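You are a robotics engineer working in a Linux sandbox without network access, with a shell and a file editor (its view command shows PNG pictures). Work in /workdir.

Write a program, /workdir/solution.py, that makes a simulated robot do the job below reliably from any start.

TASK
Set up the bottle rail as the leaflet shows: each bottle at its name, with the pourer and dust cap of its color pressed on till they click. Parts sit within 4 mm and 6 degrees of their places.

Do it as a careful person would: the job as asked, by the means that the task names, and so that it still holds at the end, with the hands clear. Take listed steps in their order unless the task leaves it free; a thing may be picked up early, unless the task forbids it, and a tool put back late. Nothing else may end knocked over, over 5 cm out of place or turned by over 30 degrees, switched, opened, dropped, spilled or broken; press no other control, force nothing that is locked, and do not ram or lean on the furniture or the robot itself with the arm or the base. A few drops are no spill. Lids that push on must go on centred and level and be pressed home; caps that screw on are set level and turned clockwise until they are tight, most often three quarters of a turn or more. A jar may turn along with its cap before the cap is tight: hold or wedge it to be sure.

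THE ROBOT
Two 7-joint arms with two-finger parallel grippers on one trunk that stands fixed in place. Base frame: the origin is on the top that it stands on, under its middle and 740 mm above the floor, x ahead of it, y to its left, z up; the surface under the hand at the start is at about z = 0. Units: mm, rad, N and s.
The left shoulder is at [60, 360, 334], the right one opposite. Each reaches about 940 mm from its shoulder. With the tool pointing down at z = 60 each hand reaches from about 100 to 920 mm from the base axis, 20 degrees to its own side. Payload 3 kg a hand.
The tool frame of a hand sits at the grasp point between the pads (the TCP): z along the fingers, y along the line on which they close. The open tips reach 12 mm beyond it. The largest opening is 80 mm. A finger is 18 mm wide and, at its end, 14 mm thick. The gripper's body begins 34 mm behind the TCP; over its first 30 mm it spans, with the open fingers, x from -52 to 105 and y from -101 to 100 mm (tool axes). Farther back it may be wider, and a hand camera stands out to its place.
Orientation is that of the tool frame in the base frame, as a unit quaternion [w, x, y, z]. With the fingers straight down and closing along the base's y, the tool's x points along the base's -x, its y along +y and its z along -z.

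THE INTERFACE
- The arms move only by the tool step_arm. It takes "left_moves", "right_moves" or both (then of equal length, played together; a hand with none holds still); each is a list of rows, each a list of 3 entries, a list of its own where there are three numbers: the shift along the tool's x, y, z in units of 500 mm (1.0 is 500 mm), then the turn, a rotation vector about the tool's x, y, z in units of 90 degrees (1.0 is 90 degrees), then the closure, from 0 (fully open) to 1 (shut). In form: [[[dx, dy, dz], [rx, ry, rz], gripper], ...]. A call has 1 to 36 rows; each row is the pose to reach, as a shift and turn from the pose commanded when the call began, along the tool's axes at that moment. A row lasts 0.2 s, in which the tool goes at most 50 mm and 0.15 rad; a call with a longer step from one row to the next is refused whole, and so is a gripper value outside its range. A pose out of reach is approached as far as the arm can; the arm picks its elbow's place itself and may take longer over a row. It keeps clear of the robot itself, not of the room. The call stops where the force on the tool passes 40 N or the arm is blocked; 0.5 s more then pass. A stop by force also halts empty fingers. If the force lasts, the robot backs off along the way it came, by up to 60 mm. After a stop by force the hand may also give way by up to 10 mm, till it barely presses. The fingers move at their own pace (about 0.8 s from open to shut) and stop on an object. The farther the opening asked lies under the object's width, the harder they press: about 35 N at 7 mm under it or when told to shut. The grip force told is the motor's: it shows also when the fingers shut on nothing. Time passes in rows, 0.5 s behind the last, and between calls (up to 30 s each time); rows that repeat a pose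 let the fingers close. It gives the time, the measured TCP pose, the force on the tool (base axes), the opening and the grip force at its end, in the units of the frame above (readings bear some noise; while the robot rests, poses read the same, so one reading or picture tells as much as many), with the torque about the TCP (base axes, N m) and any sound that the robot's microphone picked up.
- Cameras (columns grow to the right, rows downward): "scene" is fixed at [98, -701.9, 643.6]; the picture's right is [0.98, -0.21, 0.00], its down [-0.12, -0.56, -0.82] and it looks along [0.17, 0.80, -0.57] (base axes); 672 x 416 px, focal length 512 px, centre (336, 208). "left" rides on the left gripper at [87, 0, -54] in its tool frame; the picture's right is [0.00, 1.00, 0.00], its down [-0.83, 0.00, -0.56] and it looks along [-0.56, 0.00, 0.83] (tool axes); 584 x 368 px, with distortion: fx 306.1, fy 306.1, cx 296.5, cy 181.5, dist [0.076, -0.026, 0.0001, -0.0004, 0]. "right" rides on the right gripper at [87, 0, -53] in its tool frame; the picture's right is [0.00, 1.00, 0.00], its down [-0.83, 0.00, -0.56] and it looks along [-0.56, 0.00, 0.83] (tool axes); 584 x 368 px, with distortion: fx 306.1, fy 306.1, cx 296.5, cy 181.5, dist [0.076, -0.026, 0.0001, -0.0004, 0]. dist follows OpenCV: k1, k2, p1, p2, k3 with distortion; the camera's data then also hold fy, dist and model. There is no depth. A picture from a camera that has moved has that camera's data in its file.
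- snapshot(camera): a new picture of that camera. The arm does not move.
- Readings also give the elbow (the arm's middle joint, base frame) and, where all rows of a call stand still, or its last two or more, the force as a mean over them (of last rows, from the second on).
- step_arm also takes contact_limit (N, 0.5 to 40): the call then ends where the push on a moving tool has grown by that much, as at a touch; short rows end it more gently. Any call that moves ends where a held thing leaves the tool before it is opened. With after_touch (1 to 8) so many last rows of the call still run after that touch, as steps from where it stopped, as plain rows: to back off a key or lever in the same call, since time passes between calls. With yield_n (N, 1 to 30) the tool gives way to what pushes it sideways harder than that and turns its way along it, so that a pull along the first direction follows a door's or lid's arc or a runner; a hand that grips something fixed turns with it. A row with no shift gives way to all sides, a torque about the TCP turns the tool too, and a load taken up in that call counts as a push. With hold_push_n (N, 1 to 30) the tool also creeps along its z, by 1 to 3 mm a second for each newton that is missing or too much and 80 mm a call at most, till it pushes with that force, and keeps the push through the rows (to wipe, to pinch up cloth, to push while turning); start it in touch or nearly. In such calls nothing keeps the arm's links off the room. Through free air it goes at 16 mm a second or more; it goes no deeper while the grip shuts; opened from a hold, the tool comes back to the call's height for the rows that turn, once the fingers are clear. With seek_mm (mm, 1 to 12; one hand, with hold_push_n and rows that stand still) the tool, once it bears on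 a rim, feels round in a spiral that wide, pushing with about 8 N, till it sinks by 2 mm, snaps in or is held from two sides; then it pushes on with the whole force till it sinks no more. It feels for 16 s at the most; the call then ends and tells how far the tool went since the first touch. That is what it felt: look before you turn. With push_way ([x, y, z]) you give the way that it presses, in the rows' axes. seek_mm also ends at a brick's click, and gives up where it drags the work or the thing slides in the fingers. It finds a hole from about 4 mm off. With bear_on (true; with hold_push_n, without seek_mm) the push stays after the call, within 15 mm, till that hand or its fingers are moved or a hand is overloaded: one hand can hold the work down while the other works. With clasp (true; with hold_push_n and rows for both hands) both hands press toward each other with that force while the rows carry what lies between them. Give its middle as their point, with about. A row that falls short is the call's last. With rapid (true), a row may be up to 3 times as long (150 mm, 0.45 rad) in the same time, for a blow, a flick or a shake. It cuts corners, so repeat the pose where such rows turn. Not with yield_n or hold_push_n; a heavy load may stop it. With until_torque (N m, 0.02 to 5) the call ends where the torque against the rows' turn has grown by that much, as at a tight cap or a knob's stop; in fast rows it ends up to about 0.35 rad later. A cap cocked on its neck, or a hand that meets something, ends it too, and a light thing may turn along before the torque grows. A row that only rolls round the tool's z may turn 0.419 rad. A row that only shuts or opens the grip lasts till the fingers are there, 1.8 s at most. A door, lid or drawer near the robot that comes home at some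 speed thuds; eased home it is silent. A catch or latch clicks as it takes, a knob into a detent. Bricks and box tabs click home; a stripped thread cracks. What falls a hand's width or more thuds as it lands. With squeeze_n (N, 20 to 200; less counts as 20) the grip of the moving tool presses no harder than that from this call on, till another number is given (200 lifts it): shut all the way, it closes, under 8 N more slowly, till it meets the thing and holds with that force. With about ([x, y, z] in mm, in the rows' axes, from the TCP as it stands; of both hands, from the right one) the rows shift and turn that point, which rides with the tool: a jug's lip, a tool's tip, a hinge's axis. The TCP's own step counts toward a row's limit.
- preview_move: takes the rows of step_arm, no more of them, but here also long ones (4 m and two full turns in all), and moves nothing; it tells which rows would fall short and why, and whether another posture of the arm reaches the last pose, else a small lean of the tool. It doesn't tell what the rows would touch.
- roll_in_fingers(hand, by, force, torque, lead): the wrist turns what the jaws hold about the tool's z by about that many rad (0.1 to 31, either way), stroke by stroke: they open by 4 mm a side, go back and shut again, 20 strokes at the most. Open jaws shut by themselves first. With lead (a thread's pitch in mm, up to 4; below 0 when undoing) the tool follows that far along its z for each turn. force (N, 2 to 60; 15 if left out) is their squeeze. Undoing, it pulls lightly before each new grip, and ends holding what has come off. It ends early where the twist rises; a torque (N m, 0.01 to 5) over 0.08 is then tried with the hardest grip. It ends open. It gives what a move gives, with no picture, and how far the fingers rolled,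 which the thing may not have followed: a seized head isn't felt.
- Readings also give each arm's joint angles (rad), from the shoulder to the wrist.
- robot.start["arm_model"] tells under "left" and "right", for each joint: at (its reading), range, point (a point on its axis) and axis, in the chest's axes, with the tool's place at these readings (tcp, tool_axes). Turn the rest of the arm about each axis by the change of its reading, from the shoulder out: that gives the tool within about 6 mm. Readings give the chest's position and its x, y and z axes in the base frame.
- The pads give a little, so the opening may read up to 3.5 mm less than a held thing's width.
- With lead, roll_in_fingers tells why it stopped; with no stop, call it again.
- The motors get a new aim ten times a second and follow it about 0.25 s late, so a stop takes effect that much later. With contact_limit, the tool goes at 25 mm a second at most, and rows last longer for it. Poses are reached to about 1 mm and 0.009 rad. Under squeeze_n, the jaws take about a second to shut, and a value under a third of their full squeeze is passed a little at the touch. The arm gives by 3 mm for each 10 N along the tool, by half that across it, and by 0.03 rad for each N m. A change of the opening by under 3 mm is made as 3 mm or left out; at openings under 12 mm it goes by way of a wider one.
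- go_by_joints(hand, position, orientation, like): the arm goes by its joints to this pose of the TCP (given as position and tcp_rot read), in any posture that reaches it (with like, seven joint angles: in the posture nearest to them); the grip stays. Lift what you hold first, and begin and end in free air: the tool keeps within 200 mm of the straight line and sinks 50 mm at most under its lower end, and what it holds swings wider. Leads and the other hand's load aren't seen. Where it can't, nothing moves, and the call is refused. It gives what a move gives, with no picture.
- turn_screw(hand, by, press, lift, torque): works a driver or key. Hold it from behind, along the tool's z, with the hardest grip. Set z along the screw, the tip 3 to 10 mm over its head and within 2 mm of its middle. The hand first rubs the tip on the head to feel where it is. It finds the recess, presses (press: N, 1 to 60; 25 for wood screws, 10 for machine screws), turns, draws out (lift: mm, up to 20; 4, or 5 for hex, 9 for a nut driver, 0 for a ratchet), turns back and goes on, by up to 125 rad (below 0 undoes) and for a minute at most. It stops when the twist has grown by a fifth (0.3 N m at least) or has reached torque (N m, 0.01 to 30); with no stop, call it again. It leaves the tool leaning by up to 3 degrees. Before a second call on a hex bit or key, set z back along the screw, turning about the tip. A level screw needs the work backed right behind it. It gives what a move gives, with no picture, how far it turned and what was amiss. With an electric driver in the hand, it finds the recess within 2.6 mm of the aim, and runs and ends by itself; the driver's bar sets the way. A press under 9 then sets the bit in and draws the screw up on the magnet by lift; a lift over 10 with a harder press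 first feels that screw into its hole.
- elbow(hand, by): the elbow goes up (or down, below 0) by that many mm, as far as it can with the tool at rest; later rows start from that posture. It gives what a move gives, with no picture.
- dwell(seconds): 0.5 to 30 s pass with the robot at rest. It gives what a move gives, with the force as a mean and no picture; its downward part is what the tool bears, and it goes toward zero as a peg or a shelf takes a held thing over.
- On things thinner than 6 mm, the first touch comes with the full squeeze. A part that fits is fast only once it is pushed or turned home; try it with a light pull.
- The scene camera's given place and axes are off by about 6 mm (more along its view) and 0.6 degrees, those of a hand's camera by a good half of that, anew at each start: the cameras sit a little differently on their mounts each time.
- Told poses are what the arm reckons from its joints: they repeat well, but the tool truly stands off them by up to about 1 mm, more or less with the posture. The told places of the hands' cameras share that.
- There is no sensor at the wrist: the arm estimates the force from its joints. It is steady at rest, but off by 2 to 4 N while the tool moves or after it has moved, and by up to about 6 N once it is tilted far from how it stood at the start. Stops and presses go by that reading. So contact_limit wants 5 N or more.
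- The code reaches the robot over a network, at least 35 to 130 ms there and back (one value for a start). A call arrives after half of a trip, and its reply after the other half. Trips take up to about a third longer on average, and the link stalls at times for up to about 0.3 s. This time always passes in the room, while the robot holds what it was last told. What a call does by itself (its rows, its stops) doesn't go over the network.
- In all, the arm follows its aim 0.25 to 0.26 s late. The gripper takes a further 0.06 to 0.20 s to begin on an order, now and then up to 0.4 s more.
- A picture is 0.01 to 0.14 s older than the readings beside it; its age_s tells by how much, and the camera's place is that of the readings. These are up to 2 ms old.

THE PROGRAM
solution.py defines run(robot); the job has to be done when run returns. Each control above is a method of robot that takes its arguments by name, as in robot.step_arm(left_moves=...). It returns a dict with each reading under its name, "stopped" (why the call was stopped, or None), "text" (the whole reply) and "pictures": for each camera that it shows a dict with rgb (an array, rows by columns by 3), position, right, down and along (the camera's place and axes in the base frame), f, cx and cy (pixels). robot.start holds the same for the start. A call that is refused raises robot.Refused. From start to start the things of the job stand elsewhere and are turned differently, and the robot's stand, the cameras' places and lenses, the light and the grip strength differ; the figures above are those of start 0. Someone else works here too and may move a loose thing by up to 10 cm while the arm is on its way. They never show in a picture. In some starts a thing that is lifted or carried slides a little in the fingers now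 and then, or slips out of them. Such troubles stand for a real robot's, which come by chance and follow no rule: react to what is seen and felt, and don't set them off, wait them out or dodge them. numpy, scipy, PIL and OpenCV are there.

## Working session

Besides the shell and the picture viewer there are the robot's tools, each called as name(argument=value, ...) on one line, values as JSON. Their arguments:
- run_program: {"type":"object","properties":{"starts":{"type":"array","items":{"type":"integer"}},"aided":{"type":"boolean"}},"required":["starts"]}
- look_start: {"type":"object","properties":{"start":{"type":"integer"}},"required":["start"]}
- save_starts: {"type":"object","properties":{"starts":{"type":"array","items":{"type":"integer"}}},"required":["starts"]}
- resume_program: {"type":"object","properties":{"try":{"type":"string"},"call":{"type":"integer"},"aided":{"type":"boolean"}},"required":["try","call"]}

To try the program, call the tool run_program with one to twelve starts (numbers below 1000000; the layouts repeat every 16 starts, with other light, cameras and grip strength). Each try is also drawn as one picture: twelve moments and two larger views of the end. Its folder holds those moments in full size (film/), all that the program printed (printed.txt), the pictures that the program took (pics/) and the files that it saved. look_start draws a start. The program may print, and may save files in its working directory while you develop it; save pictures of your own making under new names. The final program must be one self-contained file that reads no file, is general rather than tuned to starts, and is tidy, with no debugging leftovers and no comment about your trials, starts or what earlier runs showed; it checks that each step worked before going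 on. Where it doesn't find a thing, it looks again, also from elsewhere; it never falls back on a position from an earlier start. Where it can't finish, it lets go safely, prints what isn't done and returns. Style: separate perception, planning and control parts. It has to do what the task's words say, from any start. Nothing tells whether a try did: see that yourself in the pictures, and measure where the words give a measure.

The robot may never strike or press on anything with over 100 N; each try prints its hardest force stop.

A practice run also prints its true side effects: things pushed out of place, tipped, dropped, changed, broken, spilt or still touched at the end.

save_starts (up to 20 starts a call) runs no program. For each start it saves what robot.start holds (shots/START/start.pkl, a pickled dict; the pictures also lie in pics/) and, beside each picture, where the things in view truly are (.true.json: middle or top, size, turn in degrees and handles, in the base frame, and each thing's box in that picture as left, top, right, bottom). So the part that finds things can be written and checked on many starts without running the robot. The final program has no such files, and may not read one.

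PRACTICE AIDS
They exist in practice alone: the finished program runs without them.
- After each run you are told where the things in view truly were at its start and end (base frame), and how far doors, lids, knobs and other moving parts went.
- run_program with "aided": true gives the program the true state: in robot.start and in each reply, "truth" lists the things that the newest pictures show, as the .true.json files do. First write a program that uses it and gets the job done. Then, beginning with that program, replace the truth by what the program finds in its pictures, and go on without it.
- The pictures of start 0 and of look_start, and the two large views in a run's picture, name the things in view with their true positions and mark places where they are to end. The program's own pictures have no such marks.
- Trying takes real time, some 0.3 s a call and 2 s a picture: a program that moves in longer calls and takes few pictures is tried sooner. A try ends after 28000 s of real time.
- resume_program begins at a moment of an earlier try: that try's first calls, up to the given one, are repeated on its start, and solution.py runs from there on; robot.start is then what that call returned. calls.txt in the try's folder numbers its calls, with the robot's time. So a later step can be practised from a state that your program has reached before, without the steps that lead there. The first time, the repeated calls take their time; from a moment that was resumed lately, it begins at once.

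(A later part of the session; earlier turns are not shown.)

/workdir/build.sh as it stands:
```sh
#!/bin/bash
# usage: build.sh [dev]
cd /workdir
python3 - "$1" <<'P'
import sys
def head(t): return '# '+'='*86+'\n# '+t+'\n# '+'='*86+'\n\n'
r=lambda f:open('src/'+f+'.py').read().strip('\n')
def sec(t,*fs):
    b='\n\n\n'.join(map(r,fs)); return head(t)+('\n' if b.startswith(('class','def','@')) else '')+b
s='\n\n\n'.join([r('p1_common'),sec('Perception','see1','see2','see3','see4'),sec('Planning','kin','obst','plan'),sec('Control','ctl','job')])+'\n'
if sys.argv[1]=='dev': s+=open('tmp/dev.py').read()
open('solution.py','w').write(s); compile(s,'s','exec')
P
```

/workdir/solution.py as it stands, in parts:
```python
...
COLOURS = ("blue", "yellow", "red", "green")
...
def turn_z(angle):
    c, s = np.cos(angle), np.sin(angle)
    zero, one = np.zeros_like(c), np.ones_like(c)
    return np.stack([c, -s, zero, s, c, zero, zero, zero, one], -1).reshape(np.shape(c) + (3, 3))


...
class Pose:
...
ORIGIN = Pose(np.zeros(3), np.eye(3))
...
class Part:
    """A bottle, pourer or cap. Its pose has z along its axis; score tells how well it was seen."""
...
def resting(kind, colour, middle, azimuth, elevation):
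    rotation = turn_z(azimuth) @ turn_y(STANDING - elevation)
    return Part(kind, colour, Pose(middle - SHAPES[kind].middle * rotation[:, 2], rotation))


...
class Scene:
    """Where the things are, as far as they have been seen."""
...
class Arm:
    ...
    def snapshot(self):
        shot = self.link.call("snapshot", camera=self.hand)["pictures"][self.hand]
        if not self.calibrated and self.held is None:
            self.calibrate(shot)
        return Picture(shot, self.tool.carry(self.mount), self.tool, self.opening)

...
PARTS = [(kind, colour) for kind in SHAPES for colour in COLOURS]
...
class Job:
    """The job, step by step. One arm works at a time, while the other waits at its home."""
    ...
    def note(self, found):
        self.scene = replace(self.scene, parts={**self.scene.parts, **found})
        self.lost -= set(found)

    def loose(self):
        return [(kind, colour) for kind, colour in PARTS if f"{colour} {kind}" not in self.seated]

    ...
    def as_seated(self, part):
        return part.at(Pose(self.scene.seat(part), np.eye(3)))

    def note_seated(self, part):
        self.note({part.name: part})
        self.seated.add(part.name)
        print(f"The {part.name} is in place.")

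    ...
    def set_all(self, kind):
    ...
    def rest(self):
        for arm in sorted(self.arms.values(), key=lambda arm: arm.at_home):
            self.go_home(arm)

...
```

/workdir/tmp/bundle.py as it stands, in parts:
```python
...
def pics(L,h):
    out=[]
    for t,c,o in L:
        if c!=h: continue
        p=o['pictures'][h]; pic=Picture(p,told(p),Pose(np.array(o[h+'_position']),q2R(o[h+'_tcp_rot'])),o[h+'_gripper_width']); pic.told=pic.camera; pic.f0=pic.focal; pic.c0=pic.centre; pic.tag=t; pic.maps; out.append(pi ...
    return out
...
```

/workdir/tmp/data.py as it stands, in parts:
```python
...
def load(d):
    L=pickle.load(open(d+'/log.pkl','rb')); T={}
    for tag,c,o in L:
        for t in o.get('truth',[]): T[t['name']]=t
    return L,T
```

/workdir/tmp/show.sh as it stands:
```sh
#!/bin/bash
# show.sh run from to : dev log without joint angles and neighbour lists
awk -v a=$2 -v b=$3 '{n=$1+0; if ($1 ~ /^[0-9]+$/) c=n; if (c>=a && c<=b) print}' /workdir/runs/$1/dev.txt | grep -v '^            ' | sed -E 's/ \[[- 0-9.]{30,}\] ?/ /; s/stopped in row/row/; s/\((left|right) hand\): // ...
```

run_program(starts=[80,1058,1059,1060], aided=true)

```text
start 80: the program ran to its end; ended at 865 s after 469 calls; force stops 0; side effects: none; picture: runs/041_start80/film.png
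truly, at the start (base frame, mm): bottle rail middle [338.0, 52.0, 25.0], turned 9.0 degrees; small light rum bottle middle [262.0, 373.0, 78.0], turned -64.0 degrees; small gold rum bottle middle [437.0, 215.0, 78.0], turned 160.0 degrees; small dark rum bottle middle [307.0, 266.0, 78.0], turned 65.0 degrees; small lime juice bottle middle [394.0, 327.0, 78.0], turned 7.0 degrees; blue pourer middle [355.0, -269.0, 42.0], turned -92.0 degrees; blue dust cap middle [173.0, -189.0, 8.0], turned 90.0 degrees; yellow pourer middle [389.0, -124.0, 19.0], turned 55.0 degrees; yellow dust cap middle [184.0, -77.0, 8.0], turned -135.0 degrees; red pourer middle [423.0, -279.0, 19.0], turned 128.0 degrees; red dust cap middle [278.0, -72.0, 8.0], turned 14.0 degrees; green pourer middle [356.0, -219.0, 42.0], turned -92.0 degrees; green dust cap middle [279.0, -166.0, 8.0], turned 125.0 degrees; leaflet middle [650.0, 43.0, 133.0], turned -85.0 degrees; drying block middle [356.0, -244.0, 14.0], turned -92.0 degrees
truly, at the end (base frame, mm): bottle rail middle [338.0, 52.0, 25.0], turned 9.0 degrees; small light rum bottle middle [228.0, 36.0, 86.0], turned 85.0 degrees; small gold rum bottle middle [301.0, 47.0, 86.0], turned 162.0 degrees; small dark rum bottle middle [374.0, 57.0, 86.0], turned 84.0 degrees; small lime juice bottle middle [449.0, 67.0, 86.0], turned 6.0 degrees; blue pourer middle [228.0, 36.0, 177.0], turned -50.0 degrees; blue dust cap middle [228.0, 36.0, 199.0], turned -147.0 degrees; yellow pourer middle [301.0, 47.0, 177.0], turned -105.0 degrees; yellow dust cap middle [301.0, 47.0, 199.0], turned 77.0 degrees; red pourer middle [374.0, 57.0, 177.0], turned -93.0 degrees; red dust cap middle [374.0, 57.0, 199.0], turned -58.0 degrees; green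 pourer middle [449.0, 67.0, 177.0], turned -51.0 degrees; green dust cap middle [449.0, 67.0, 199.0], turned -77.0 degrees
The yellow bottle is in place.
The red bottle is in place.
The green bottle is in place.
The blue bottle is in place.
The green pourer is in place.
The blue pourer is in place.
The red pourer is in place.
The yellow pourer is in place.
The green cap is in place.
The blue cap is in place.
Trying again: the yellow cap has moved.
The yellow cap is in place.
The red cap is in place.
The bottle rail is set up.

start 1058: the program ran to its end; ended at 731 s after 432 calls; force stops 0; side effects: none; picture: runs/041_start1058/film.png
truly, at the start (base frame, mm): bottle rail middle [317.0, 149.0, 25.0], turned 7.0 degrees; small light rum bottle middle [343.0, 276.0, 78.0], turned -118.0 degrees; small gold rum bottle middle [346.0, 362.0, 78.0], turned -77.0 degrees; small dark rum bottle middle [158.0, 256.0, 78.0], turned -9.0 degrees; small lime juice bottle middle [484.0, 396.0, 78.0], turned 121.0 degrees; blue pourer middle [463.0, -172.0, 42.0], turned -76.0 degrees; blue dust cap middle [104.0, -226.0, 8.0], turned -83.0 degrees; yellow pourer middle [248.0, -54.0, 19.0], turned 83.0 degrees; yellow dust cap middle [115.0, -104.0, 8.0], turned 17.0 degrees; red pourer middle [523.0, -304.0, 19.0], turned -53.0 degrees; red dust cap middle [215.0, -145.0, 8.0], turned 138.0 degrees; green pourer middle [451.0, -123.0, 42.0], turned -76.0 degrees; green dust cap middle [220.0, -198.0, 8.0], turned 101.0 degrees; drying block middle [457.0, -148.0, 14.0], turned -76.0 degrees; leaflet middle [661.0, 38.0, 133.0], turned -91.0 degrees
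truly, at the end (base frame, mm): bottle rail middle [317.0, 149.0, 25.0], turned 7.0 degrees; small light rum bottle middle [207.0, 137.0, 86.0], turned -109.0 degrees; small gold rum bottle middle [281.0, 145.0, 86.0], turned -27.0 degrees; small dark rum bottle middle [355.0, 152.0, 86.0], turned 1.0 degrees; small lime juice bottle middle [428.0, 163.0, 86.0], turned 101.0 degrees; blue pourer middle [207.0, 137.0, 177.0], turned -46.0 degrees; blue dust cap middle [207.0, 137.0, 199.0], turned -13.0 degrees; yellow pourer middle [281.0, 145.0, 177.0], turned -72.0 degrees; yellow dust cap middle [281.0, 145.0, 199.0], turned -102.0 degrees; red pourer middle [355.0, 152.0, 177.0], turned -100.0 degrees; red dust cap middle [355.0, 152.0, 199.0], turned -85.0 degrees; green pourer middle [428.0, 163.0, 177.0], turned -48.0 degrees; green dust cap middle [428.0, 163.0, 199.0], turned 59.0 degrees
The blue bottle is in place.
The yellow bottle is in place.
The green bottle is in place.
The red bottle is in place.
The blue pourer is in place.
The green pourer is in place.
The red pourer is in place.
The yellow pourer is in place.
The yellow cap is in place.
The green cap is in place.
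The red cap is in place.
The blue cap is in place.
The bottle rail is set up.

start 1059: the program ran to its end; ended at 777 s after 412 calls; force stops 0; side effects: none; picture: runs/041_start1059/film.png
truly, at the start (base frame, mm): bottle rail middle [334.0, 199.0, 25.0], turned -51.0 degrees; small light rum bottle middle [210.0, 485.0, 78.0], turned 52.0 degrees; small gold rum bottle middle [315.0, 492.0, 78.0], turned 158.0 degrees; small dark rum bottle middle [266.0, 395.0, 78.0], turned 155.0 degrees; small lime juice bottle middle [431.0, 504.0, 78.0], turned 161.0 degrees; blue pourer middle [418.0, -95.0, 42.0], turned -84.0 degrees; blue dust cap middle [303.0, -273.0, 8.0], turned 57.0 degrees; yellow pourer middle [408.0, 4.0, 42.0], turned -84.0 degrees; yellow dust cap middle [204.0, -143.0, 8.0], turned 144.0 degrees; red pourer middle [505.0, -119.0, 19.0], turned 68.0 degrees; red dust cap middle [332.0, -53.0, 8.0], turned -140.0 degrees; green pourer middle [413.0, -46.0, 42.0], turned -84.0 degrees; green dust cap middle [267.0, -74.0, 8.0], turned -157.0 degrees; leaflet middle [612.0, 176.0, 133.0], turned -99.0 degrees; drying block middle [416.0, -70.0, 14.0], turned -84.0 degrees
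truly, at the end (base frame, mm): bottle rail middle [334.0, 199.0, 25.0], turned -51.0 degrees; small light rum bottle middle [265.0, 284.0, 86.0], turned 63.0 degrees; small gold rum bottle middle [311.0, 227.0, 86.0], turned 90.0 degrees; small dark rum bottle middle [359.0, 170.0, 86.0], turned 114.0 degrees; small lime juice bottle middle [404.0, 113.0, 86.0], turned 122.0 degrees; blue pourer middle [265.0, 284.0, 177.0], turned -13.0 degrees; blue dust cap middle [265.0, 284.0, 199.0], turned 8.0 degrees; yellow pourer middle [311.0, 227.0, 177.0], turned -53.0 degrees; yellow dust cap middle [311.0, 227.0, 199.0], turned 44.0 degrees; red pourer middle [359.0, 170.0, 177.0], turned 32.0 degrees; red dust cap middle [359.0, 170.0, 199.0], turned 72.0 degrees; green pourer middle [404.0, 113.0, 177.0], turned -78.0 degrees; green dust cap middle [404.0, 113.0, 199.0], turned -58.0 degrees
The yellow bottle is in place.
The red bottle is in place.
The green bottle is in place.
The blue bottle is in place.
The green pourer is in place.
The yellow pourer is in place.
The blue pourer is in place.
The red pourer is in place.
The blue cap is in place.
The red cap is in place.
The yellow cap is in place.
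The green cap is in place.
The bottle rail is set up.

start 1060: the program ran to its end; ended at 880 s after 535 calls; force stops 0; side effects: none; picture: runs/041_start1060/film.png
truly, at the start (base frame, mm): bottle rail middle [316.0, 69.0, 25.0], turned 164.0 degrees; small light rum bottle middle [213.0, 424.0, 78.0], turned 83.0 degrees; small gold rum bottle middle [381.0, 268.0, 78.0], turned -7.0 degrees; small dark rum bottle middle [191.0, 275.0, 78.0], turned 51.0 degrees; small lime juice bottle middle [464.0, 400.0, 78.0], turned 144.0 degrees; blue pourer middle [495.0, -230.0, 42.0], turned -66.0 degrees; blue dust cap middle [267.0, -294.0, 8.0], turned 1.0 degrees; yellow pourer middle [347.0, -133.0, 19.0], turned 99.0 degrees; yellow dust cap middle [89.0, -93.0, 8.0], turned -125.0 degrees; red pourer middle [292.0, -353.0, 19.0], turned -177.0 degrees; red dust cap middle [266.0, -159.0, 8.0], turned 173.0 degrees; green pourer middle [475.0, -184.0, 42.0], turned -66.0 degrees; green dust cap middle [241.0, -235.0, 8.0], turned 12.0 degrees; leaflet middle [631.0, 203.0, 133.0], turned -89.0 degrees; drying block middle [485.0, -207.0, 14.0], turned -66.0 degrees
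truly, at the end (base frame, mm): bottle rail middle [316.0, 69.0, 25.0], turned 164.0 degrees; small light rum bottle middle [424.0, 38.0, 86.0], turned 13.0 degrees; small gold rum bottle middle [352.0, 57.0, 86.0], turned -17.0 degrees; small dark rum bottle middle [282.0, 79.0, 86.0], turned 141.0 degrees; small lime juice bottle middle [211.0, 100.0, 86.0], turned -55.0 degrees; blue pourer middle [424.0, 38.0, 177.0], turned -49.0 degrees; blue dust cap middle [424.0, 38.0, 199.0], turned -61.0 degrees; yellow pourer middle [352.0, 57.0, 177.0], turned -111.0 degrees; yellow dust cap middle [352.0, 57.0, 199.0], turned 46.0 degrees; red pourer middle [282.0, 79.0, 177.0], turned -79.0 degrees; red dust cap middle [282.0, 79.0, 199.0], turned -122.0 degrees; green pourer middle [211.0, 100.0, 177.0], turned -1.0 degrees; green dust cap middle [211.0, 100.0, 199.0], turned -89.0 degrees
The yellow bottle is in place.
Trying again: the green bottle does not go home.
The green bottle is in place.
The blue bottle is in place.
The red bottle is in place.
The blue pourer is in place.
The green pourer is in place.
The red pourer is in place.
The yellow pourer is in place.
The blue cap is in place.
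The green cap is in place.
The red cap is in place.
The yellow cap is in place.
The bottle rail is set up.
```

```bash
cd /workdir; grep -nE "choose|truth moved|MISHAP" runs/041_start80/dev.txt | tail -12 | cut -c1-170; echo; grep -nE "choose|MISHAP|truth moved" runs/041_start1060/dev.txt | head -12 | cut -c1-170
```

```text
362:320  599   (truth moved) green dust cap [448.0, 67.0, 219.0] -> [449.0, 67.0, 199.0] 0
366:==== choose right blue cap [ 173. -188.    8.]  az 0 lean -30 h 19 open 38 cost 2.6 cpu 6
398:354  654   (truth moved) blue dust cap [227.0, 36.0, 219.0] -> [228.0, 36.0, 199.0] 0
402:==== choose left yellow cap [184. -76.   8.]  az 0 lean -15 h 19 open 36 cost 2.6 cpu 7
412:366  681   (truth moved) yellow dust cap [184.0, -77.0, 8.0] -> [229.0, -117.0, 8.0] 93
413:366  681 MISHAP the yellow cap has moved
422:==== choose left yellow cap [ 229. -118.    8.]  az 0 lean -15 h 19 open 36 cost 3.0 cpu 10
454:407  753   (truth moved) yellow dust cap [302.0, 48.0, 219.0] -> [301.0, 47.0, 199.0] 0
458:==== choose left red cap [278. -72.   8.] aside az 270 lean -35 h 16 open 53 cost 2.5 cpu 11
479:==== choose left red cap [318. 263.   9.]  az 0 lean -38 h 19 open 37 cost 2.2 cpu 3
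483:432  811   (truth moved) red dust cap [278.0, -72.0, 8.0] -> [320.0, 262.0, 8.0] 93
511:461  850   (truth moved) red dust cap [374.0, 58.0, 219.0] -> [374.0, 57.0, 199.0] 0

33:==== choose right yellow bottle [380. 267.  72.]  az 0 lean -15 h 143 open 48 cost 0.5 cpu 10
59: 53   94   (truth moved) small gold rum bottle [351.0, 59.0, 138.0] -> [351.0, 59.0, 86.0] 0
63:==== choose right green bottle [464. 400.  72.]  az 70 lean 30 h 143 open 48 cost 0.8 cpu 12
170:149  216 MISHAP the green bottle does not go home
179:==== choose right green bottle [465. 401.  74.]  az 60 lean 45 h 143 open 48 cost 1.1 cpu 27
182:160  260   (truth moved) small lime juice bottle [210.0, 100.0, 135.0] -> [464.0, 399.0, 78.0] 0
205:183  293   (truth moved) small lime juice bottle [210.0, 99.0, 136.0] -> [210.0, 100.0, 86.0] 0
209:==== choose right blue bottle [212. 423.  72.]  az 160 lean 60 h 143 open 48 cost 1.6 cpu 14
235:212  345   (truth moved) small light rum bottle [423.0, 38.0, 137.0] -> [424.0, 39.0, 86.0] 0
239:==== choose right red bottle [192. 274.  72.]  az 160 lean 60 h 143 open 48 cost 1.8 cpu 8
265:241  389   (truth moved) small dark rum bottle [281.0, 79.0, 137.0] -> [281.0, 79.0, 86.0] 0
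275:==== choose right blue pourer [ 497. -229.   35.]  az 320 lean 0 h 38 open 49 cost 0.9 cpu 4
```

```bash
cd /workdir; tmp/show.sh 041_start1060 58 186 160 | grep -vE "find_parts" | head -150
```

```text
 59  112   st r 2  [457.1, 382.3, 176.1] F [0.7, 0.6, 0.3] w 47.7 0.0 
 62  114   st r 1  [459.1, 386.9, 169.1] F [0.4, 1.7, 1.8] w 47.7 0.1 
 63  116   st r 6 8.0 [464.5, 401.0, 142.6] F [-0.1, 1.1, 1.4] w 47.7 0.1 
 63  116 take_hold 0.67 err(depth,lat,z) [ 1.  -0.  -0.6] tilt 0/0
 64  117   st r 1  [464.5, 401.3, 144.2] F [-0.7, 1.2, 2.9] w 26.4 34.1 
 65  120   st r 8  [463.8, 400.6, 337.7] F [0.8, 1.1, -3.8] w 26.4 33.6 
 66  124   gj r [209.  99. 296.] dq 2.18 dt 4.6 off 0.06 
 68  125 measure_held green bottle 0.88 shift [-0.3  0.2 -0.6] turn 1.4 err(depth,lat,z) [-0.4  0.4  1.7] tilt 2/0
 69  128   st r 3  [206.0, 98.4, 237.3] F [-1.3, -0.4, -1.4] w 26.4 34.1 
 71  129 measure_held green bottle 0.88 shift [-0.  -0.   0.1] turn 0.0 err(depth,lat,z) [0.2 0.2 1.6] tilt 0/2
 71  129 measure_rail 0.00 n0 shift [0. 0. 0.] true [316.0, 69.0, 25.0] got [316.4  68.9   0. ]
 72  131   st r 3  [206.0, 98.3, 201.7] F [-1.2, 0.7, -1.9] w 26.4 33.9 
 74  132 measure_held green bottle 0.90 shift [-0.  -0.   0.1] turn 0.0 err(depth,lat,z) [-0.5 -0.3  2.3] tilt 0/2
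 74  132 measure_rail 0.99 n8 shift [-0.6  1.2  0. ] true [316.0, 69.0, 25.0] got [315.8  70.1   0. ]
 74  132 push_home goal [206.1  98.4 150.1] slant 28
 75  134   st r 1  [205.8, 98.2, 201.9] F [-1.3, 0.6, -2.0] w 26.4 33.7 
 76  136   st r 20 8.0 [205.6, 98.3, 186.6] F [-0.9, 0.2, -1.2] w 26.4 34.0  STOP row 8 limit
 77  137   st r 1  [206.3, 97.9, 202.0] F [-2.1, 0.2, -2.5] w 26.4 33.9 
 78  138   st r 2  [206.4, 98.1, 202.0] F [-2.0, 0.2, -2.3] w 26.4 34.1 
 80  139 measure_held green bottle 0.90 shift [ 0.1  0.  -0. ] turn 0.1 err(depth,lat,z) [-0.1 -0.3  2.3] tilt 0/2
 80  139 measure_rail 0.99 n8 shift [-0.4  1.3  0. ] true [316.0, 69.0, 25.0] got [316.   70.1   0. ]
 80  139 push_home goal [208.5  97.7 150.2] slant 28
 81  140   st r 1  [208.8, 97.3, 202.4] F [-2.7, 0.7, -1.9] w 26.4 33.5 
 82  142   st r 20 8.0 [207.8, 98.1, 187.4] F [-3.0, 1.6, 0.4] w 26.4 33.8  STOP row 8 limit
 83  143   st r 1  [208.9, 97.4, 202.2] F [-1.5, 1.0, -4.4] w 26.4 33.6 
 84  144   st r 2  [206.7, 98.6, 202.3] F [-1.1, 0.4, -3.3] w 26.4 34.0 
 86  145 measure_held green bottle 0.90 shift [-0.3 -0.   0.2] turn 0.1 err(depth,lat,z) [ 0.1 -0.3  2.5] tilt 1/2
 86  145 measure_rail 0.98 n9 shift [-0.4  1.4  0. ] true [316.0, 69.0, 25.0] got [316.   70.3   0. ]
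 86  145 push_home goal [203.8  99.2 150.2] slant 28
 87  147   st r 1  [204.3, 99.1, 201.8] F [-0.8, 0.9, -3.0] w 26.4 34.0 
 88  149   st r 20 8.0 [204.4, 99.0, 186.3] F [-1.1, 0.3, -1.5] w 26.4 34.4  STOP row 8 limit
 89  150   st r 1  [204.5, 98.7, 202.2] F [-0.8, 0.0, -2.1] w 26.4 33.9 
 90  151   st r 2  [205.7, 98.4, 202.4] F [-0.5, 0.5, -1.8] w 26.4 34.0 
 92  152 measure_held green bottle 0.91 shift [ 0.1  0.  -0. ] turn 0.0 err(depth,lat,z) [-0.4  0.7  1.8] tilt 0/2
 92  152 measure_rail 0.99 n8 shift [-0.5  0.7  0. ] true [316.0, 69.0, 25.0] got [316.   69.5   0. ]
 92  152 push_home goal [208.2 100.1 150.3] slant 28
 93  153   st r 1  [208.7, 99.9, 201.9] F [-1.0, 0.2, -2.1] w 26.4 33.5 
 94  155   st r 20 8.0 [207.7, 99.6, 186.8] F [-1.4, 0.7, 0.0] w 26.4 34.2  STOP row 8 limit
 95  156   st r 1  [208.1, 99.7, 202.5] F [0.2, 1.3, -2.6] w 26.4 34.1 
 96  157   st r 2  [206.7, 99.0, 202.0] F [-1.2, 0.8, -1.7] w 26.4 33.3 
 98  158 measure_held green bottle 0.90 shift [-0.9  0.1  0.5] turn 0.4 err(depth,lat,z) [-0.1 -0.1  2.2] tilt 0/2
 98  158 measure_rail 0.99 n8 shift [-0.5  1.1  0. ] true [316.0, 69.0, 25.0] got [315.9  70.    0. ]
 98  158 push_home goal [204.3  96.9 150.3] slant 28
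 99  160   st r 1  [204.3, 97.6, 202.3] F [-0.6, 1.4, -1.9] w 26.4 34.0 
100  162   st r 20 8.0 [204.3, 97.1, 186.7] F [-1.3, 1.7, -0.8] w 26.4 33.5  STOP row 8 limit
101  163   st r 1  [205.3, 97.1, 201.8] F [-1.2, 0.9, -2.5] w 26.4 34.2 
102  164   st r 2  [207.0, 98.4, 202.1] F [-1.8, 0.3, -2.1] w 26.4 34.4 
104  165 measure_held green bottle 0.90 shift [ 0.  -0.1  0. ] turn 0.0 err(depth,lat,z) [-0.4  0.5  2.3] tilt 0/2
104  165 measure_rail 0.98 n8 shift [-0.4  1.2  0. ] true [316.0, 69.0, 25.0] got [316.   70.1   0. ]
104  165 push_home goal [206.7  96.  150.3] slant 28
105  167   st r 1  [207.2, 96.5, 202.3] F [-1.4, 1.3, -1.5] w 26.4 33.7 
106  169   st r 20 8.0 [206.5, 96.3, 186.9] F [-1.2, 2.6, -1.0] w 26.4 33.9  STOP row 8 limit
107  170   st r 1  [207.1, 95.8, 202.4] F [-0.6, 2.5, -2.2] w 26.4 34.5 
108  170   st r 2  [207.0, 97.9, 202.6] F [-0.7, 1.6, -1.5] w 26.4 33.6 
110  172 measure_held green bottle 0.91 shift [-0.1 -0.1  0.1] turn 0.1 err(depth,lat,z) [-0.4  0.3  1.9] tilt 0/2
110  172 measure_rail 0.99 n9 shift [-0.4  1.2  0. ] true [316.0, 69.0, 25.0] got [316.   70.1   0. ]
110  172 push_home goal [205.9 101.  150.3] slant 28
111  174   st r 1  [206.4, 101.1, 202.2] F [-0.4, 1.1, -1.4] w 26.4 33.9 
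112  176   st r 20 8.0 [205.9, 101.0, 186.8] F [-0.7, 0.0, -0.7] w 26.4 34.3  STOP row 7 limit
113  176   st r 1  [206.7, 100.6, 202.8] F [-1.2, -0.5, -2.8] w 26.4 34.2 
114  178   st r 2  [206.8, 97.7, 202.6] F [-1.1, 0.3, -2.4] w 26.4 34.3 
116  179 measure_held green bottle 0.92 shift [-0.7  0.1  0.5] turn 0.3 err(depth,lat,z) [ 0.  -0.2  1.6] tilt 0/2
116  179 measure_rail 1.00 n8 shift [-0.1  1.1  0. ] true [316.0, 69.0, 25.0] got [316.3  70.    0. ]
116  179 push_home goal [210.7  99.3 150.4] slant 28
117  180   st r 1  [211.7, 98.7, 202.0] F [-2.0, -0.6, -1.4] w 26.4 34.0 
118  182   st r 20 8.0 [211.3, 98.8, 193.7] F [-1.6, -0.8, -0.7] w 26.4 34.1  STOP row 5 limit
119  183   st r 1  [211.7, 98.8, 202.4] F [-1.1, -1.1, -1.9] w 26.4 33.6 
120  184   st r 2  [206.8, 98.9, 202.3] F [-0.1, -0.7, -1.2] w 26.4 34.2 
122  185 measure_held green bottle 0.91 shift [ 0.  -0.1  0. ] turn 0.0 err(depth,lat,z) [0.  0.3 1.4] tilt 0/2
122  185 measure_rail 0.98 n8 shift [-0.2  1.4  0. ] true [316.0, 69.0, 25.0] got [316.2  70.3   0. ]
122  185 push_home goal [202.1  97.8 150.4] slant 28
123  186   st r 1  [202.6, 98.4, 202.8] F [0.6, -1.3, -1.2] w 26.4 33.7 
124  188   st r 20 8.0 [202.4, 98.2, 187.5] F [-1.2, -0.5, -0.9] w 26.4 34.2  STOP row 7 limit
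125  189   st r 1  [202.6, 97.8, 202.8] F [-0.2, 0.4, -3.7] w 26.4 33.7 
126  190   st r 2  [205.8, 98.4, 203.0] F [-1.0, 0.6, -3.7] w 26.4 34.2 
128  191 measure_held green bottle 0.91 shift [-0.  -0.   0.1] turn 0.0 err(depth,lat,z) [-0.1 -0.3  2. ] tilt 0/2
128  191 measure_rail 0.98 n9 shift [-0.5  0.9  0. ] true [316.0, 69.0, 25.0] got [315.9  69.8   0. ]
128  191 push_home goal [209.3  95.2 150.4] slant 28
129  193   st r 1  [209.5, 95.4, 203.2] F [-1.4, 0.8, -3.0] w 26.4 34.0 
130  195   st r 20 8.0 [208.2, 95.8, 187.9] F [-3.1, 0.3, 0.1] w 26.4 33.8  STOP row 8 limit
131  196   st r 1  [209.1, 95.1, 202.1] F [-0.9, -0.4, -1.9] w 26.4 34.0 
132  197   st r 2  [207.3, 96.9, 202.4] F [-1.0, -1.0, -1.7] w 26.4 34.4 
134  198 measure_held green bottle 0.89 shift [-0.5 -0.2  0.3] turn 0.2 err(depth,lat,z) [0.4 0.4 1.8] tilt 0/2
134  198 measure_rail 0.99 n9 shift [-0.6  0.5  0. ] true [316.0, 69.0, 25.0] got [315.8  69.4   0. ]
134  198 push_home goal [203.6 101.9 150.5] slant 27
135  200   st r 1  [204.4, 101.2, 202.2] F [-1.6, -0.5, -1.9] w 26.4 33.9 
136  202   st r 20 8.0 [204.0, 100.5, 186.4] F [-1.7, 0.0, -1.5] w 26.4 34.0  STOP row 8 limit
137  202   st r 1  [204.7, 100.7, 202.7] F [-1.5, 0.6, -1.4] w 26.4 33.9 
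138  204   st r 2  [207.0, 99.2, 202.4] F [-1.7, 0.5, -1.8] w 26.4 34.3 
140  204 measure_held green bottle 0.91 shift [-0.1  0.1  0.1] turn 0.0 err(depth,lat,z) [-0.3 -0.   1.3] tilt 0/2
140  204 measure_rail 0.99 n8 shift [-0.3  0.9  0. ] true [316.0, 69.0, 25.0] got [316.1  69.7   0. ]
140  204 push_home goal [207.9 102.7 150.5] slant 27
141  206   st r 1  [208.7, 103.2, 202.5] F [-1.9, -0.5, -1.7] w 26.4 33.8 
142  208   st r 20 8.0 [208.5, 102.8, 194.2] F [-1.0, 0.5, -1.8] w 26.4 34.0  STOP row 6 limit
143  209   st r 1  [209.1, 102.6, 201.7] F [-1.4, 0.9, -3.3] w 26.4 34.3 
144  210   st r 2  [206.8, 98.5, 202.1] F [-1.3, 1.3, -2.1] w 26.4 33.9 
146  211 measure_held green bottle 0.91 shift [-0. -0.  0.] turn 0.0 err(depth,lat,z) [0.1 0.1 2. ] tilt 0/2
146  211 measure_rail 0.98 n8 shift [-0.6  0.8  0. ] true [316.0, 69.0, 25.0] got [315.8  69.7   0. ]
146  211 push_home goal [205.   94.5 150.5] slant 27
147  213   st r 1  [204.8, 94.5, 201.6] F [-0.3, 1.1, -2.1] w 26.4 33.8 
148  215   st r 20 8.0 [204.6, 95.1, 187.5] F [-1.6, 0.8, -1.3] w 26.4 34.6  STOP row 7 limit
149  216   st r 1  [204.7, 94.7, 202.4] F [-1.4, 2.2, -2.5] w 26.4 34.1 
149  216 MISHAP the green bottle does not go home
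150  216   st r 1  [204.6, 94.3, 232.0] F [-0.4, 0.9, -2.5] w 26.4 33.7 
151  217   st r 1  [204.8, 95.2, 262.9] F [-1.3, 0.3, -1.2] w 26.4 34.1 
152  221   gj r [465. 404. 337.] dq 2.21 dt 4.0 off 0.04 
153  223   st r 7  [465.8, 404.3, 172.4] F [0.1, 2.1, -2.9] w 26.4 34.4 
154  225   st r 7 8.0 [465.7, 404.5, 144.9] F [-0.4, 2.1, 1.7] w 26.4 34.0 
155  227   st r 1  [465.6, 404.5, 144.9] F [-0.3, 2.5, 0.3] w 48.5 0.0 
156  229   st r 7  [465.4, 404.2, 337.0] F [-0.4, 2.2, -0.9] w 48.5 0.0 
156  229 
==== choose right green bottle [465. 401.  74.]  az 60 lean 45 h 143 open 48 cost 1.1 cpu 27
157  258   gj r [431. 343. 213.] dq 0.98 dt 29.1 off 0.06 
158  259   st r 1  [431.4, 342.5, 212.8] F [0.3, 3.1, -0.7] w 48.5 0.1 
160  260   (truth moved) small lime juice bottle [210.0, 100.0, 135.0] -> [464.0, 399.0, 78.0] 0
161  261   st r 2  [450.5, 374.2, 172.7] F [-0.9, 0.5, -0.3] w 48.5 0.0 
164  263   st r 1  [453.8, 379.1, 166.4] F [-0.7, 0.7, -0.4] w 48.5 0.1 
165  265   st r 7 8.0 [464.0, 397.4, 145.0] F [0.0, 2.8, -3.1] w 48.5 0.1 
165  265 take_hold 0.90 err(depth,lat,z) [-1.  -0.8  1.4] tilt 0/0
166  267   st r 1  [464.1, 397.3, 145.0] F [0.1, 2.7, -3.0] w 26.8 33.9 
167  269   st r 6  [464.1, 397.4, 289.6] F [-0.7, 2.8, -5.0] w 26.8 34.3 
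168  274   gj r [276. 237. 348.] dq 2.10 dt 5.2 off 0.05 
169  276   gj r [210. 100. 296.] dq 0.80 dt 2.0 off 0.01 
171  277 measure_held green bottle 0.84 shift [-0.  -0.6  0.9] turn 0.4 err(depth,lat,z) [-0.4 -0.   1.6] tilt 1/0
172  279   st r 3  [209.8, 99.2, 238.8] F [-2.4, -0.5, -1.5] w 26.8 34.7 
174  280 measure_held green bottle 0.89 shift [-0.4  0.2  0.4] turn 0.2 err(depth,lat,z) [-0.4  0.1  1.4] tilt 0/1
174  280 measure_rail 0.00 n0 shift [0. 0. 0.] true [316.0, 69.0, 25.0] got [316.4  68.9   0. ]
175  282   st r 3  [209.5, 99.4, 203.6] F [-1.6, 0.0, -1.4] w 26.8 34.1 
177  283 measure_held green bottle 0.91 shift [-0.2  0.2  0.2] turn 0.1 err(depth,lat,z) [ 0.3 -0.4  0.9] tilt 0/1
177  283 measure_rail 0.00 n0 shift [0. 0. 0.] true [316.0, 69.0, 25.0] got [316.4  68.9   0. ]
177  283 push_home goal [209.8  99.3 151.8] slant 44
178  285   st r 1  [209.7, 99.2, 203.2] F [-1.7, 0.0, -1.4] w 26.8 34.1 
179  289   st r 20 8.0 [209.3, 99.6, 153.6] F [-2.0, -1.2, -1.5] w 26.8 34.4  STOP row 20 limit
180  290   st r 1  [209.7, 98.8, 153.6] F [-2.0, -0.7, 1.4] w 47.7 0.1 
181  292   st r 2  [209.7, 99.1, 183.6] F [-2.2, -1.3, 1.1] w 47.7 0.0 
183  293   (truth moved) small lime juice bottle [210.0, 99.0, 136.0] -> [210.0, 100.0, 86.0] 0
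183  293 measure_seated green bottle 0.89 shift [-0.3  0.2  0.3] err(depth,lat,z) [ 0.6 -0.2 -0.2] tilt 0/0
184  294   st r 4  [210.0, 99.1, 297.3] F [-2.9, -0.4, -0.2] w 47.7 0.0 
184  294 
==== choose right blue bottle [212. 423.  72.]  az 160 lean 60 h 143 open 48 cost 1.6 cpu 14
185  310   gj r [369. 145. 351.] dq 0.38 dt 15.8 off 0.08 
186  312   gj r [290. 395. 240.] dq 0.75 dt 2.0 off 0.09 
```

```bash
cd /workdir; cat > tmp/hack_resume.py <<'E'

# ---- test hack: go on from a state in which only the yellow cap is left
def _hack_run(robot):
    print(sorted(robot.start))
    start=dict(robot.start); pics={}
    for h in ('left','right'): pics.update(robot.snapshot(camera=h)['pictures'])
    start['pictures']=pics
    start.setdefault('arm_model',_MODEL); start.setdefault('chest position',[0,0,334.])
    class R:
        Refused=robot.Refused
        def __getattr__(self,n): return getattr(robot,n)
    r=R(); r.start=start
    job=Job(r)
    job.scene=Scene(rail=Pose(np.array([338.,52,0]),turn_z(np.radians(9))),plates=list(COLOURS),block=Pose(np.array([356.,-244,0]),turn_z(np.radians(-92))),leaflet=Pose(np.array([650.,43,0]),turn_z(np.radians(-85))))
    for kind,colour in PARTS:
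        p=job.as_seated(Part(kind,colour,ORIGIN))
        if p.name!='yellow cap': job.note_seated(p)
    job.note({'yellow cap':resting('cap','yellow',np.array([150.,-20,8]),0,-.07)}); job.lost.add('yellow cap')
    job.set_all('cap'); job.rest(); print(job.loose())
_run=_hack_run
E
./build.sh dev; python3 - <<'E'
import pickle,json
S=pickle.load(open('/workdir/tmp/scenes.pkl','rb'))
open('/workdir/solution.py','a').write('\n_MODEL='+json.dumps(S['model'],default=lambda a:a.tolist())+'\n'+open('/workdir/tmp/hack_resume.py').read())
E
python3 -c "import ast;ast.parse(open('/workdir/solution.py').read())"
```

```text
(no output)
```

resume_program(try="039_start80", call=469, aided=true)

```text
start 80: the program crashed; ended at 870 s after 0 calls; force stops 0; side effects: none; picture: runs/042_start80/film.png
truly, at the start (base frame, mm): bottle rail middle [338.0, 52.0, 25.0], turned 9.0 degrees; small light rum bottle middle [262.0, 373.0, 78.0], turned -64.0 degrees; small gold rum bottle middle [437.0, 215.0, 78.0], turned 160.0 degrees; small dark rum bottle middle [307.0, 266.0, 78.0], turned 65.0 degrees; small lime juice bottle middle [394.0, 327.0, 78.0], turned 7.0 degrees; blue pourer middle [355.0, -269.0, 42.0], turned -92.0 degrees; blue dust cap middle [173.0, -189.0, 8.0], turned 90.0 degrees; yellow pourer middle [389.0, -124.0, 19.0], turned 55.0 degrees; yellow dust cap middle [184.0, -77.0, 8.0], turned -135.0 degrees; red pourer middle [423.0, -279.0, 19.0], turned 128.0 degrees; red dust cap middle [278.0, -72.0, 8.0], turned 14.0 degrees; green pourer middle [356.0, -219.0, 42.0], turned -92.0 degrees; green dust cap middle [279.0, -166.0, 8.0], turned 125.0 degrees; leaflet middle [650.0, 43.0, 133.0], turned -85.0 degrees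; drying block middle [356.0, -244.0, 14.0], turned -92.0 degrees
truly, at the end (base frame, mm): bottle rail middle [338.0, 52.0, 25.0], turned 9.0 degrees; small light rum bottle middle [227.0, 34.0, 86.0], turned 64.0 degrees; small gold rum bottle middle [303.0, 46.0, 86.0], turned 154.0 degrees; small dark rum bottle middle [375.0, 56.0, 86.0], turned 94.0 degrees; small lime juice bottle middle [449.0, 67.0, 86.0], turned 7.0 degrees; blue pourer middle [227.0, 34.0, 177.0], turned -52.0 degrees; blue dust cap middle [227.0, 34.0, 199.0], turned -146.0 degrees; yellow pourer middle [303.0, 46.0, 177.0], turned -108.0 degrees; yellow dust cap middle [138.0, -4.0, 8.0], turned 139.0 degrees; red pourer middle [375.0, 56.0, 177.0], turned -89.0 degrees; red dust cap middle [375.0, 56.0, 199.0], turned -103.0 degrees; green pourer middle [449.0, 67.0, 177.0], turned -61.0 degrees; green dust cap middle [449.0, 67.0, 199.0], turned -47.0 degrees
>
          ~~~~~~~~~~~~~~^^^^^^^^^^^^^^^
  File "<frozen runpy>", line 294, in run_path
  File "<frozen runpy>", line 98, in _run_module_code
  File "<frozen runpy>", line 88, in _run_code
  File "solution.py", line 2407, in <module>
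    _MODEL={"left": {"at": [0.10018, -0.19042, 0.0569, 2.32373, 0.0103, 1.00985, 0.14853], "range": [[-2.86234, 2.86234], [-1.72788, 1.72788], [-2.86234, 2.86234], [0.10472, 3.03687], [-2.86234, 2.86234], [-0.57596, 3.12414], [-3.64774, 2.07694]], "point": [[60.0, 360.0, 0.0], [60.0, 360.0, 0.0], [0.5, 366.0, 310.3], [80.5, 353.2, 325.9], [445.0, 297.3, 190.8], [445.0, 297.3, 190.8], [531.9, 284.4, 83.7]], "axis": [[0.0, 0.0, -1.0], [0.1, 0.995, 0.0], [0.1883, -0.0189, -0.9819], [0.1555, 0.9878, 0.0108], [-0.8364, 0.1258, 0.5335], [0.1501, 0.9887, 0.0021], [0.0015, -0.0023, 1.0]], "slides": [false, false, false, false, false, false, false], "tcp": [531.7, 284.6, -16.3], "tool_axes": [[-1.0, 0.0021, 0.0015], [0.0021, 1.0, 0.0023], [-0.0015, 0.0023, -1.0]]}, "right": {"at": [0.22166, 0.14783, 0.10629, 2.03994, -0.0192, 0.95504, 0.33894], "range": [[-2.86234, 2.86234], [-1.72788, 1.72788], [-2.86234, 2.86234], [0.10472, 3.03687], [-2.86234, 2.86234], [-0.57596, 3.12414], [-3.64774, 2.07694]], "point": [[60.0, -360.0, 0.0], [60.0, -360.0, 0.0], [105.4, -349.8, 312.6], [182.6, -323.4, 300.5], [523.8, -205.2, 145.9], [523.8, -205.2, 145.9], [606.8, -176.1, 38.9]], "axis": [[0.0, 0.0, 1.0], [-0.2198, 0.9755, 0.0], [0.1437, 0.0324, 0.9891], [-0.3209, 0.947, 0.0156], [0.77, 0.2705, -0.5778], [-0.3315, 0.9435, -0.0001], [-0.0002, -0.0002, -1.0]], "slides": [false, false, false, false, false, false, false], "tcp": [606.8, -176.1, -61.1], "tool_axes": [[-1.0, 0.0011, 0.0002], [0.0011, 1.0, -0.0002], [-0.0002, -0.0002, -1.0]]}}
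                                                                                                                                                                                                                                                                                                                                                                                                                                                                                                                                                                                                                       ^^^^^
NameError: name 'false' is not defined. Did you mean: 'False'?
```

```bash
cd /workdir; sed -i '/^_MODEL=/s/false/False/g' solution.py
```

```text
(no output)
```

resume_program(try="039_start80", call=469, aided=true)

```text
start 80: the program ran to its end; ended at 1037 s after 88 calls; force stops 0; side effects: none; picture: runs/043_start80/film.png
truly, at the start (base frame, mm): bottle rail middle [338.0, 52.0, 25.0], turned 9.0 degrees; small light rum bottle middle [262.0, 373.0, 78.0], turned -64.0 degrees; small gold rum bottle middle [437.0, 215.0, 78.0], turned 160.0 degrees; small dark rum bottle middle [307.0, 266.0, 78.0], turned 65.0 degrees; small lime juice bottle middle [394.0, 327.0, 78.0], turned 7.0 degrees; blue pourer middle [355.0, -269.0, 42.0], turned -92.0 degrees; blue dust cap middle [173.0, -189.0, 8.0], turned 90.0 degrees; yellow pourer middle [389.0, -124.0, 19.0], turned 55.0 degrees; yellow dust cap middle [184.0, -77.0, 8.0], turned -135.0 degrees; red pourer middle [423.0, -279.0, 19.0], turned 128.0 degrees; red dust cap middle [278.0, -72.0, 8.0], turned 14.0 degrees; green pourer middle [356.0, -219.0, 42.0], turned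 -92.0 degrees; green dust cap middle [279.0, -166.0, 8.0], turned 125.0 degrees; leaflet middle [650.0, 43.0, 133.0], turned -85.0 degrees; drying block middle [356.0, -244.0, 14.0], turned -92.0 degrees
truly, at the end (base frame, mm): bottle rail middle [338.0, 52.0, 25.0], turned 9.0 degrees; small light rum bottle middle [227.0, 34.0, 86.0], turned 64.0 degrees; small gold rum bottle middle [303.0, 45.0, 86.0], turned 154.0 degrees; small dark rum bottle middle [375.0, 56.0, 86.0], turned 94.0 degrees; small lime juice bottle middle [449.0, 67.0, 86.0], turned 7.0 degrees; blue pourer middle [227.0, 34.0, 177.0], turned -52.0 degrees; blue dust cap middle [227.0, 34.0, 199.0], turned -146.0 degrees; yellow pourer middle [303.0, 45.0, 177.0], turned -108.0 degrees; yellow dust cap middle [303.0, 45.0, 199.0], turned 33.0 degrees; red pourer middle [375.0, 56.0, 177.0], turned -89.0 degrees; red dust cap middle [375.0, 56.0, 199.0], turned -103.0 degrees; green pourer middle [449.0, 67.0, 177.0], turned -61.0 degrees; green dust cap middle [449.0, 67.0, 199.0], turned -47.0 degrees
['arm_model', 'chest axes', 'chest position', 'left_contact_force', 'left_elbow', 'left_grasp_force', 'left_gripper_width', 'left_joint angles', 'left_position', 'left_tcp_rot', 'left_wrist_torque', 'pictures', 'right_contact_force', 'right_elbow', 'right_grasp_force', 'right_gripper_width', 'right_joint angles', 'right_position', 'right_tcp_rot', 'right_wrist_torque', 'stopped', 'text', 'time_s', 'truth']
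The blue bottle is in place.
The yellow bottle is in place.
The red bottle is in place.
The green bottle is in place.
The blue pourer is in place.
The yellow pourer is in place.
The red pourer is in place.
The green pourer is in place.
The blue cap is in place.
The red cap is in place.
The green cap is in place.
Trying again: the yellow cap lies otherwise than planned.
The yellow cap is in place.
[]
```

```bash
cd /workdir; tmp/show.sh 043_start80 0 70 170 | grep -v "^ *[0-9]* *[0-9]* *st . 1 .* w [2-7][0-9]\.[0-9] 0\.[0-9]" | head -80
```

```text
  0    0 calibrate_mount 0.91 [ 89.4  -0.5 -48.6]
  0    0 calibrate_mount 0.95 [ 85.1  -1.4 -53.7]
  1  875   gj r [228. -20. 346.] dq 1.97 dt 4.9 off 0.02 
  3  876 find_parts 
  3  876 
==== choose right yellow cap [139.  -5.   8.] aside az 165 lean 12 h 16 open 45 cost 3.4 cpu 12
  4  891   gj r [122. -15. 258.] dq 1.54 dt 15.1 off 0.03 
  6  894   st r 5  [121.3, -15.6, 108.3] F [0.2, 0.1, 0.0] w 44.8 0.0 
  8  895 find_parts 
  9  896   st r 2  [130.7, -7.4, 52.7] F [-0.1, 0.1, -0.1] w 44.8 0.1 
 11  897 MISHAP the yellow cap lies otherwise than planned
 12  898   st r 2  [120.6, -14.4, 108.4] F [-0.7, 1.0, -0.8] w 44.8 0.1 
 14  901   gj r [122. -15. 209.] dq 0.32 dt 1.9 off 0.08 
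 15  903   gj r [249.  13. 296.] dq 0.97 dt 2.1 off 0.06 
 16  905   gj r [384. -53. 273.] dq 1.10 dt 2.3 off 0.03 
 19  908 measure_rail 0.84 n45 shift [ 0.7 -0.6  0. ] true [338.0, 52.0, 25.0] got [338.7  51.4   0. ]
 19  908 
==== choose right yellow cap [138.  -3.   8.] aside az 180 lean 0 h 16 open 64 cost 3.4 cpu 25
 20  934   gj r [163.  37. 327.] dq 0.76 dt 26.7 off 0.00 
 21  936   gj r [127.   6. 210.] dq 0.31 dt 1.2 off 0.02 
 23  938   st r 4  [127.0, 6.0, 110.3] F [0.2, -0.4, 0.1] w 63.6 0.0 
 25  939 find_parts 
 26  940   st r 2  [126.7, 5.9, 53.6] F [-0.5, 0.5, 1.1] w 63.6 0.0 
 30  944   st r 7 8.0 [126.2, 5.2, 15.5] F [0.5, 0.3, -1.3] w 63.6 0.0 
 30  944 take_hold 0.89 err(depth,lat,z) [-0.8  1.   0.5] tilt 95/93 yaw -132/139
 37  952   st r 1  [126.2, 5.0, 15.2] F [0.5, 0.4, -1.1] w 15.9 0.0 
 38  953   st r 1  [126.2, 5.0, 15.1] F [0.4, 0.5, -1.3] w 13.3 4.8 
 39  955   st r 8  [125.6, 4.7, 210.0] F [0.0, 0.3, -0.6] w 13.7 8.5 
 39  955 plan_move_aside [300. 239.   9.]
 40  966   gj r [315. 160. 369.] dq 0.88 dt 10.5 off 0.14 
 41  967   gj r [299. 238. 311.] dq 0.25 dt 1.2 off 0.02 
 42  970   st r 10  [299.7, 238.1, 46.0] F [-0.6, 0.4, 0.5] w 13.7 8.5 
 43  972   st r 7 8.0 [299.2, 237.7, 15.3] F [-0.1, -0.1, -0.1] w 13.7 8.2 
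 45  975   st r 10  [298.6, 237.5, 310.2] F [0.0, -0.8, -0.4] w 35.9 0.1 
 45  975 
==== choose right yellow cap [300. 238.   8.]  az 0 lean -30 h 19 open 38 cost 2.3 cpu 5
 46  983   gj r [401. 157. 310.] dq 1.24 dt 7.6 off 0.08 
 47  986   gj r [266. 200. 249.] dq 2.14 dt 3.6 off 0.12 
 49  989   st r 6  [265.3, 200.9, 98.4] F [0.3, 1.1, -1.3] w 35.9 0.0 
 51  990   (truth moved) yellow dust cap [138.0, -4.0, 8.0] -> [301.0, 238.0, 8.0] 93
 51  990 find_parts 
 52  991   st r 2  [284.9, 221.7, 48.9] F [-0.5, 1.7, -1.5] w 35.9 0.1 
 57  996   st r 7 8.0 [297.4, 235.6, 15.8] F [-0.9, 0.0, -1.4] w 35.9 0.0 
 57  996 take_hold 0.84 err(depth,lat,z) [ 1.  -1.2  0.7] tilt 95/93 yaw -132/137
 58  998   st r 1  [297.0, 235.8, 16.0] F [-1.8, 0.2, -0.4] w 13.7 5.5 
 59 1000   st r 10  [265.1, 199.9, 248.4] F [-0.3, 1.7, -1.3] w 13.7 9.3 
 60 1004   gj r [460. 101. 408.] dq 0.82 dt 3.6 off 0.02 
 61 1005   gj r [303.  39. 297.] dq 0.52 dt 1.5 off 0.01 
 63 1006 measure_held yellow cap 0.96 shift [ 1.8 -0.  -0.4] turn 3.1 err(depth,lat,z) [-2.7  0.7 -0.9] tilt 3/2
 64 1009   st r 2  [302.4, 41.0, 276.7] F [-0.2, 1.4, 0.2] w 13.7 8.7 
 66 1010 measure_held yellow cap 0.96 shift [ 0.1  0.  -0.1] turn 0.1 err(depth,lat,z) [-2.9  0.1 -0.3] tilt 0/1
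 66 1010 measure_seated yellow pourer 0.00 shift [0. 0. 0.] err(depth,lat,z) [ 0.5  1.5 -0.2] tilt 0/0
 67 1012   st r 3  [302.1, 41.3, 241.7] F [0.0, 1.2, 0.9] w 13.7 8.6 
 69 1013 measure_held yellow cap 0.96 shift [ 0.  0. -0.] turn 0.0 err(depth,lat,z) [-2.8  0.4 -0.6] tilt 0/1
 69 1013 measure_seated yellow pourer 0.69 shift [ 1.1 -0.2  0.3] err(depth,lat,z) [0.1 0.5 0.1] tilt 0/0
 69 1013 push_home goal [303.4  41.1 204.3] slant 62
 70 1014   st r 1  [303.5, 40.9, 241.9] F [-0.8, 1.3, 1.1] w 13.7 8.6 
```

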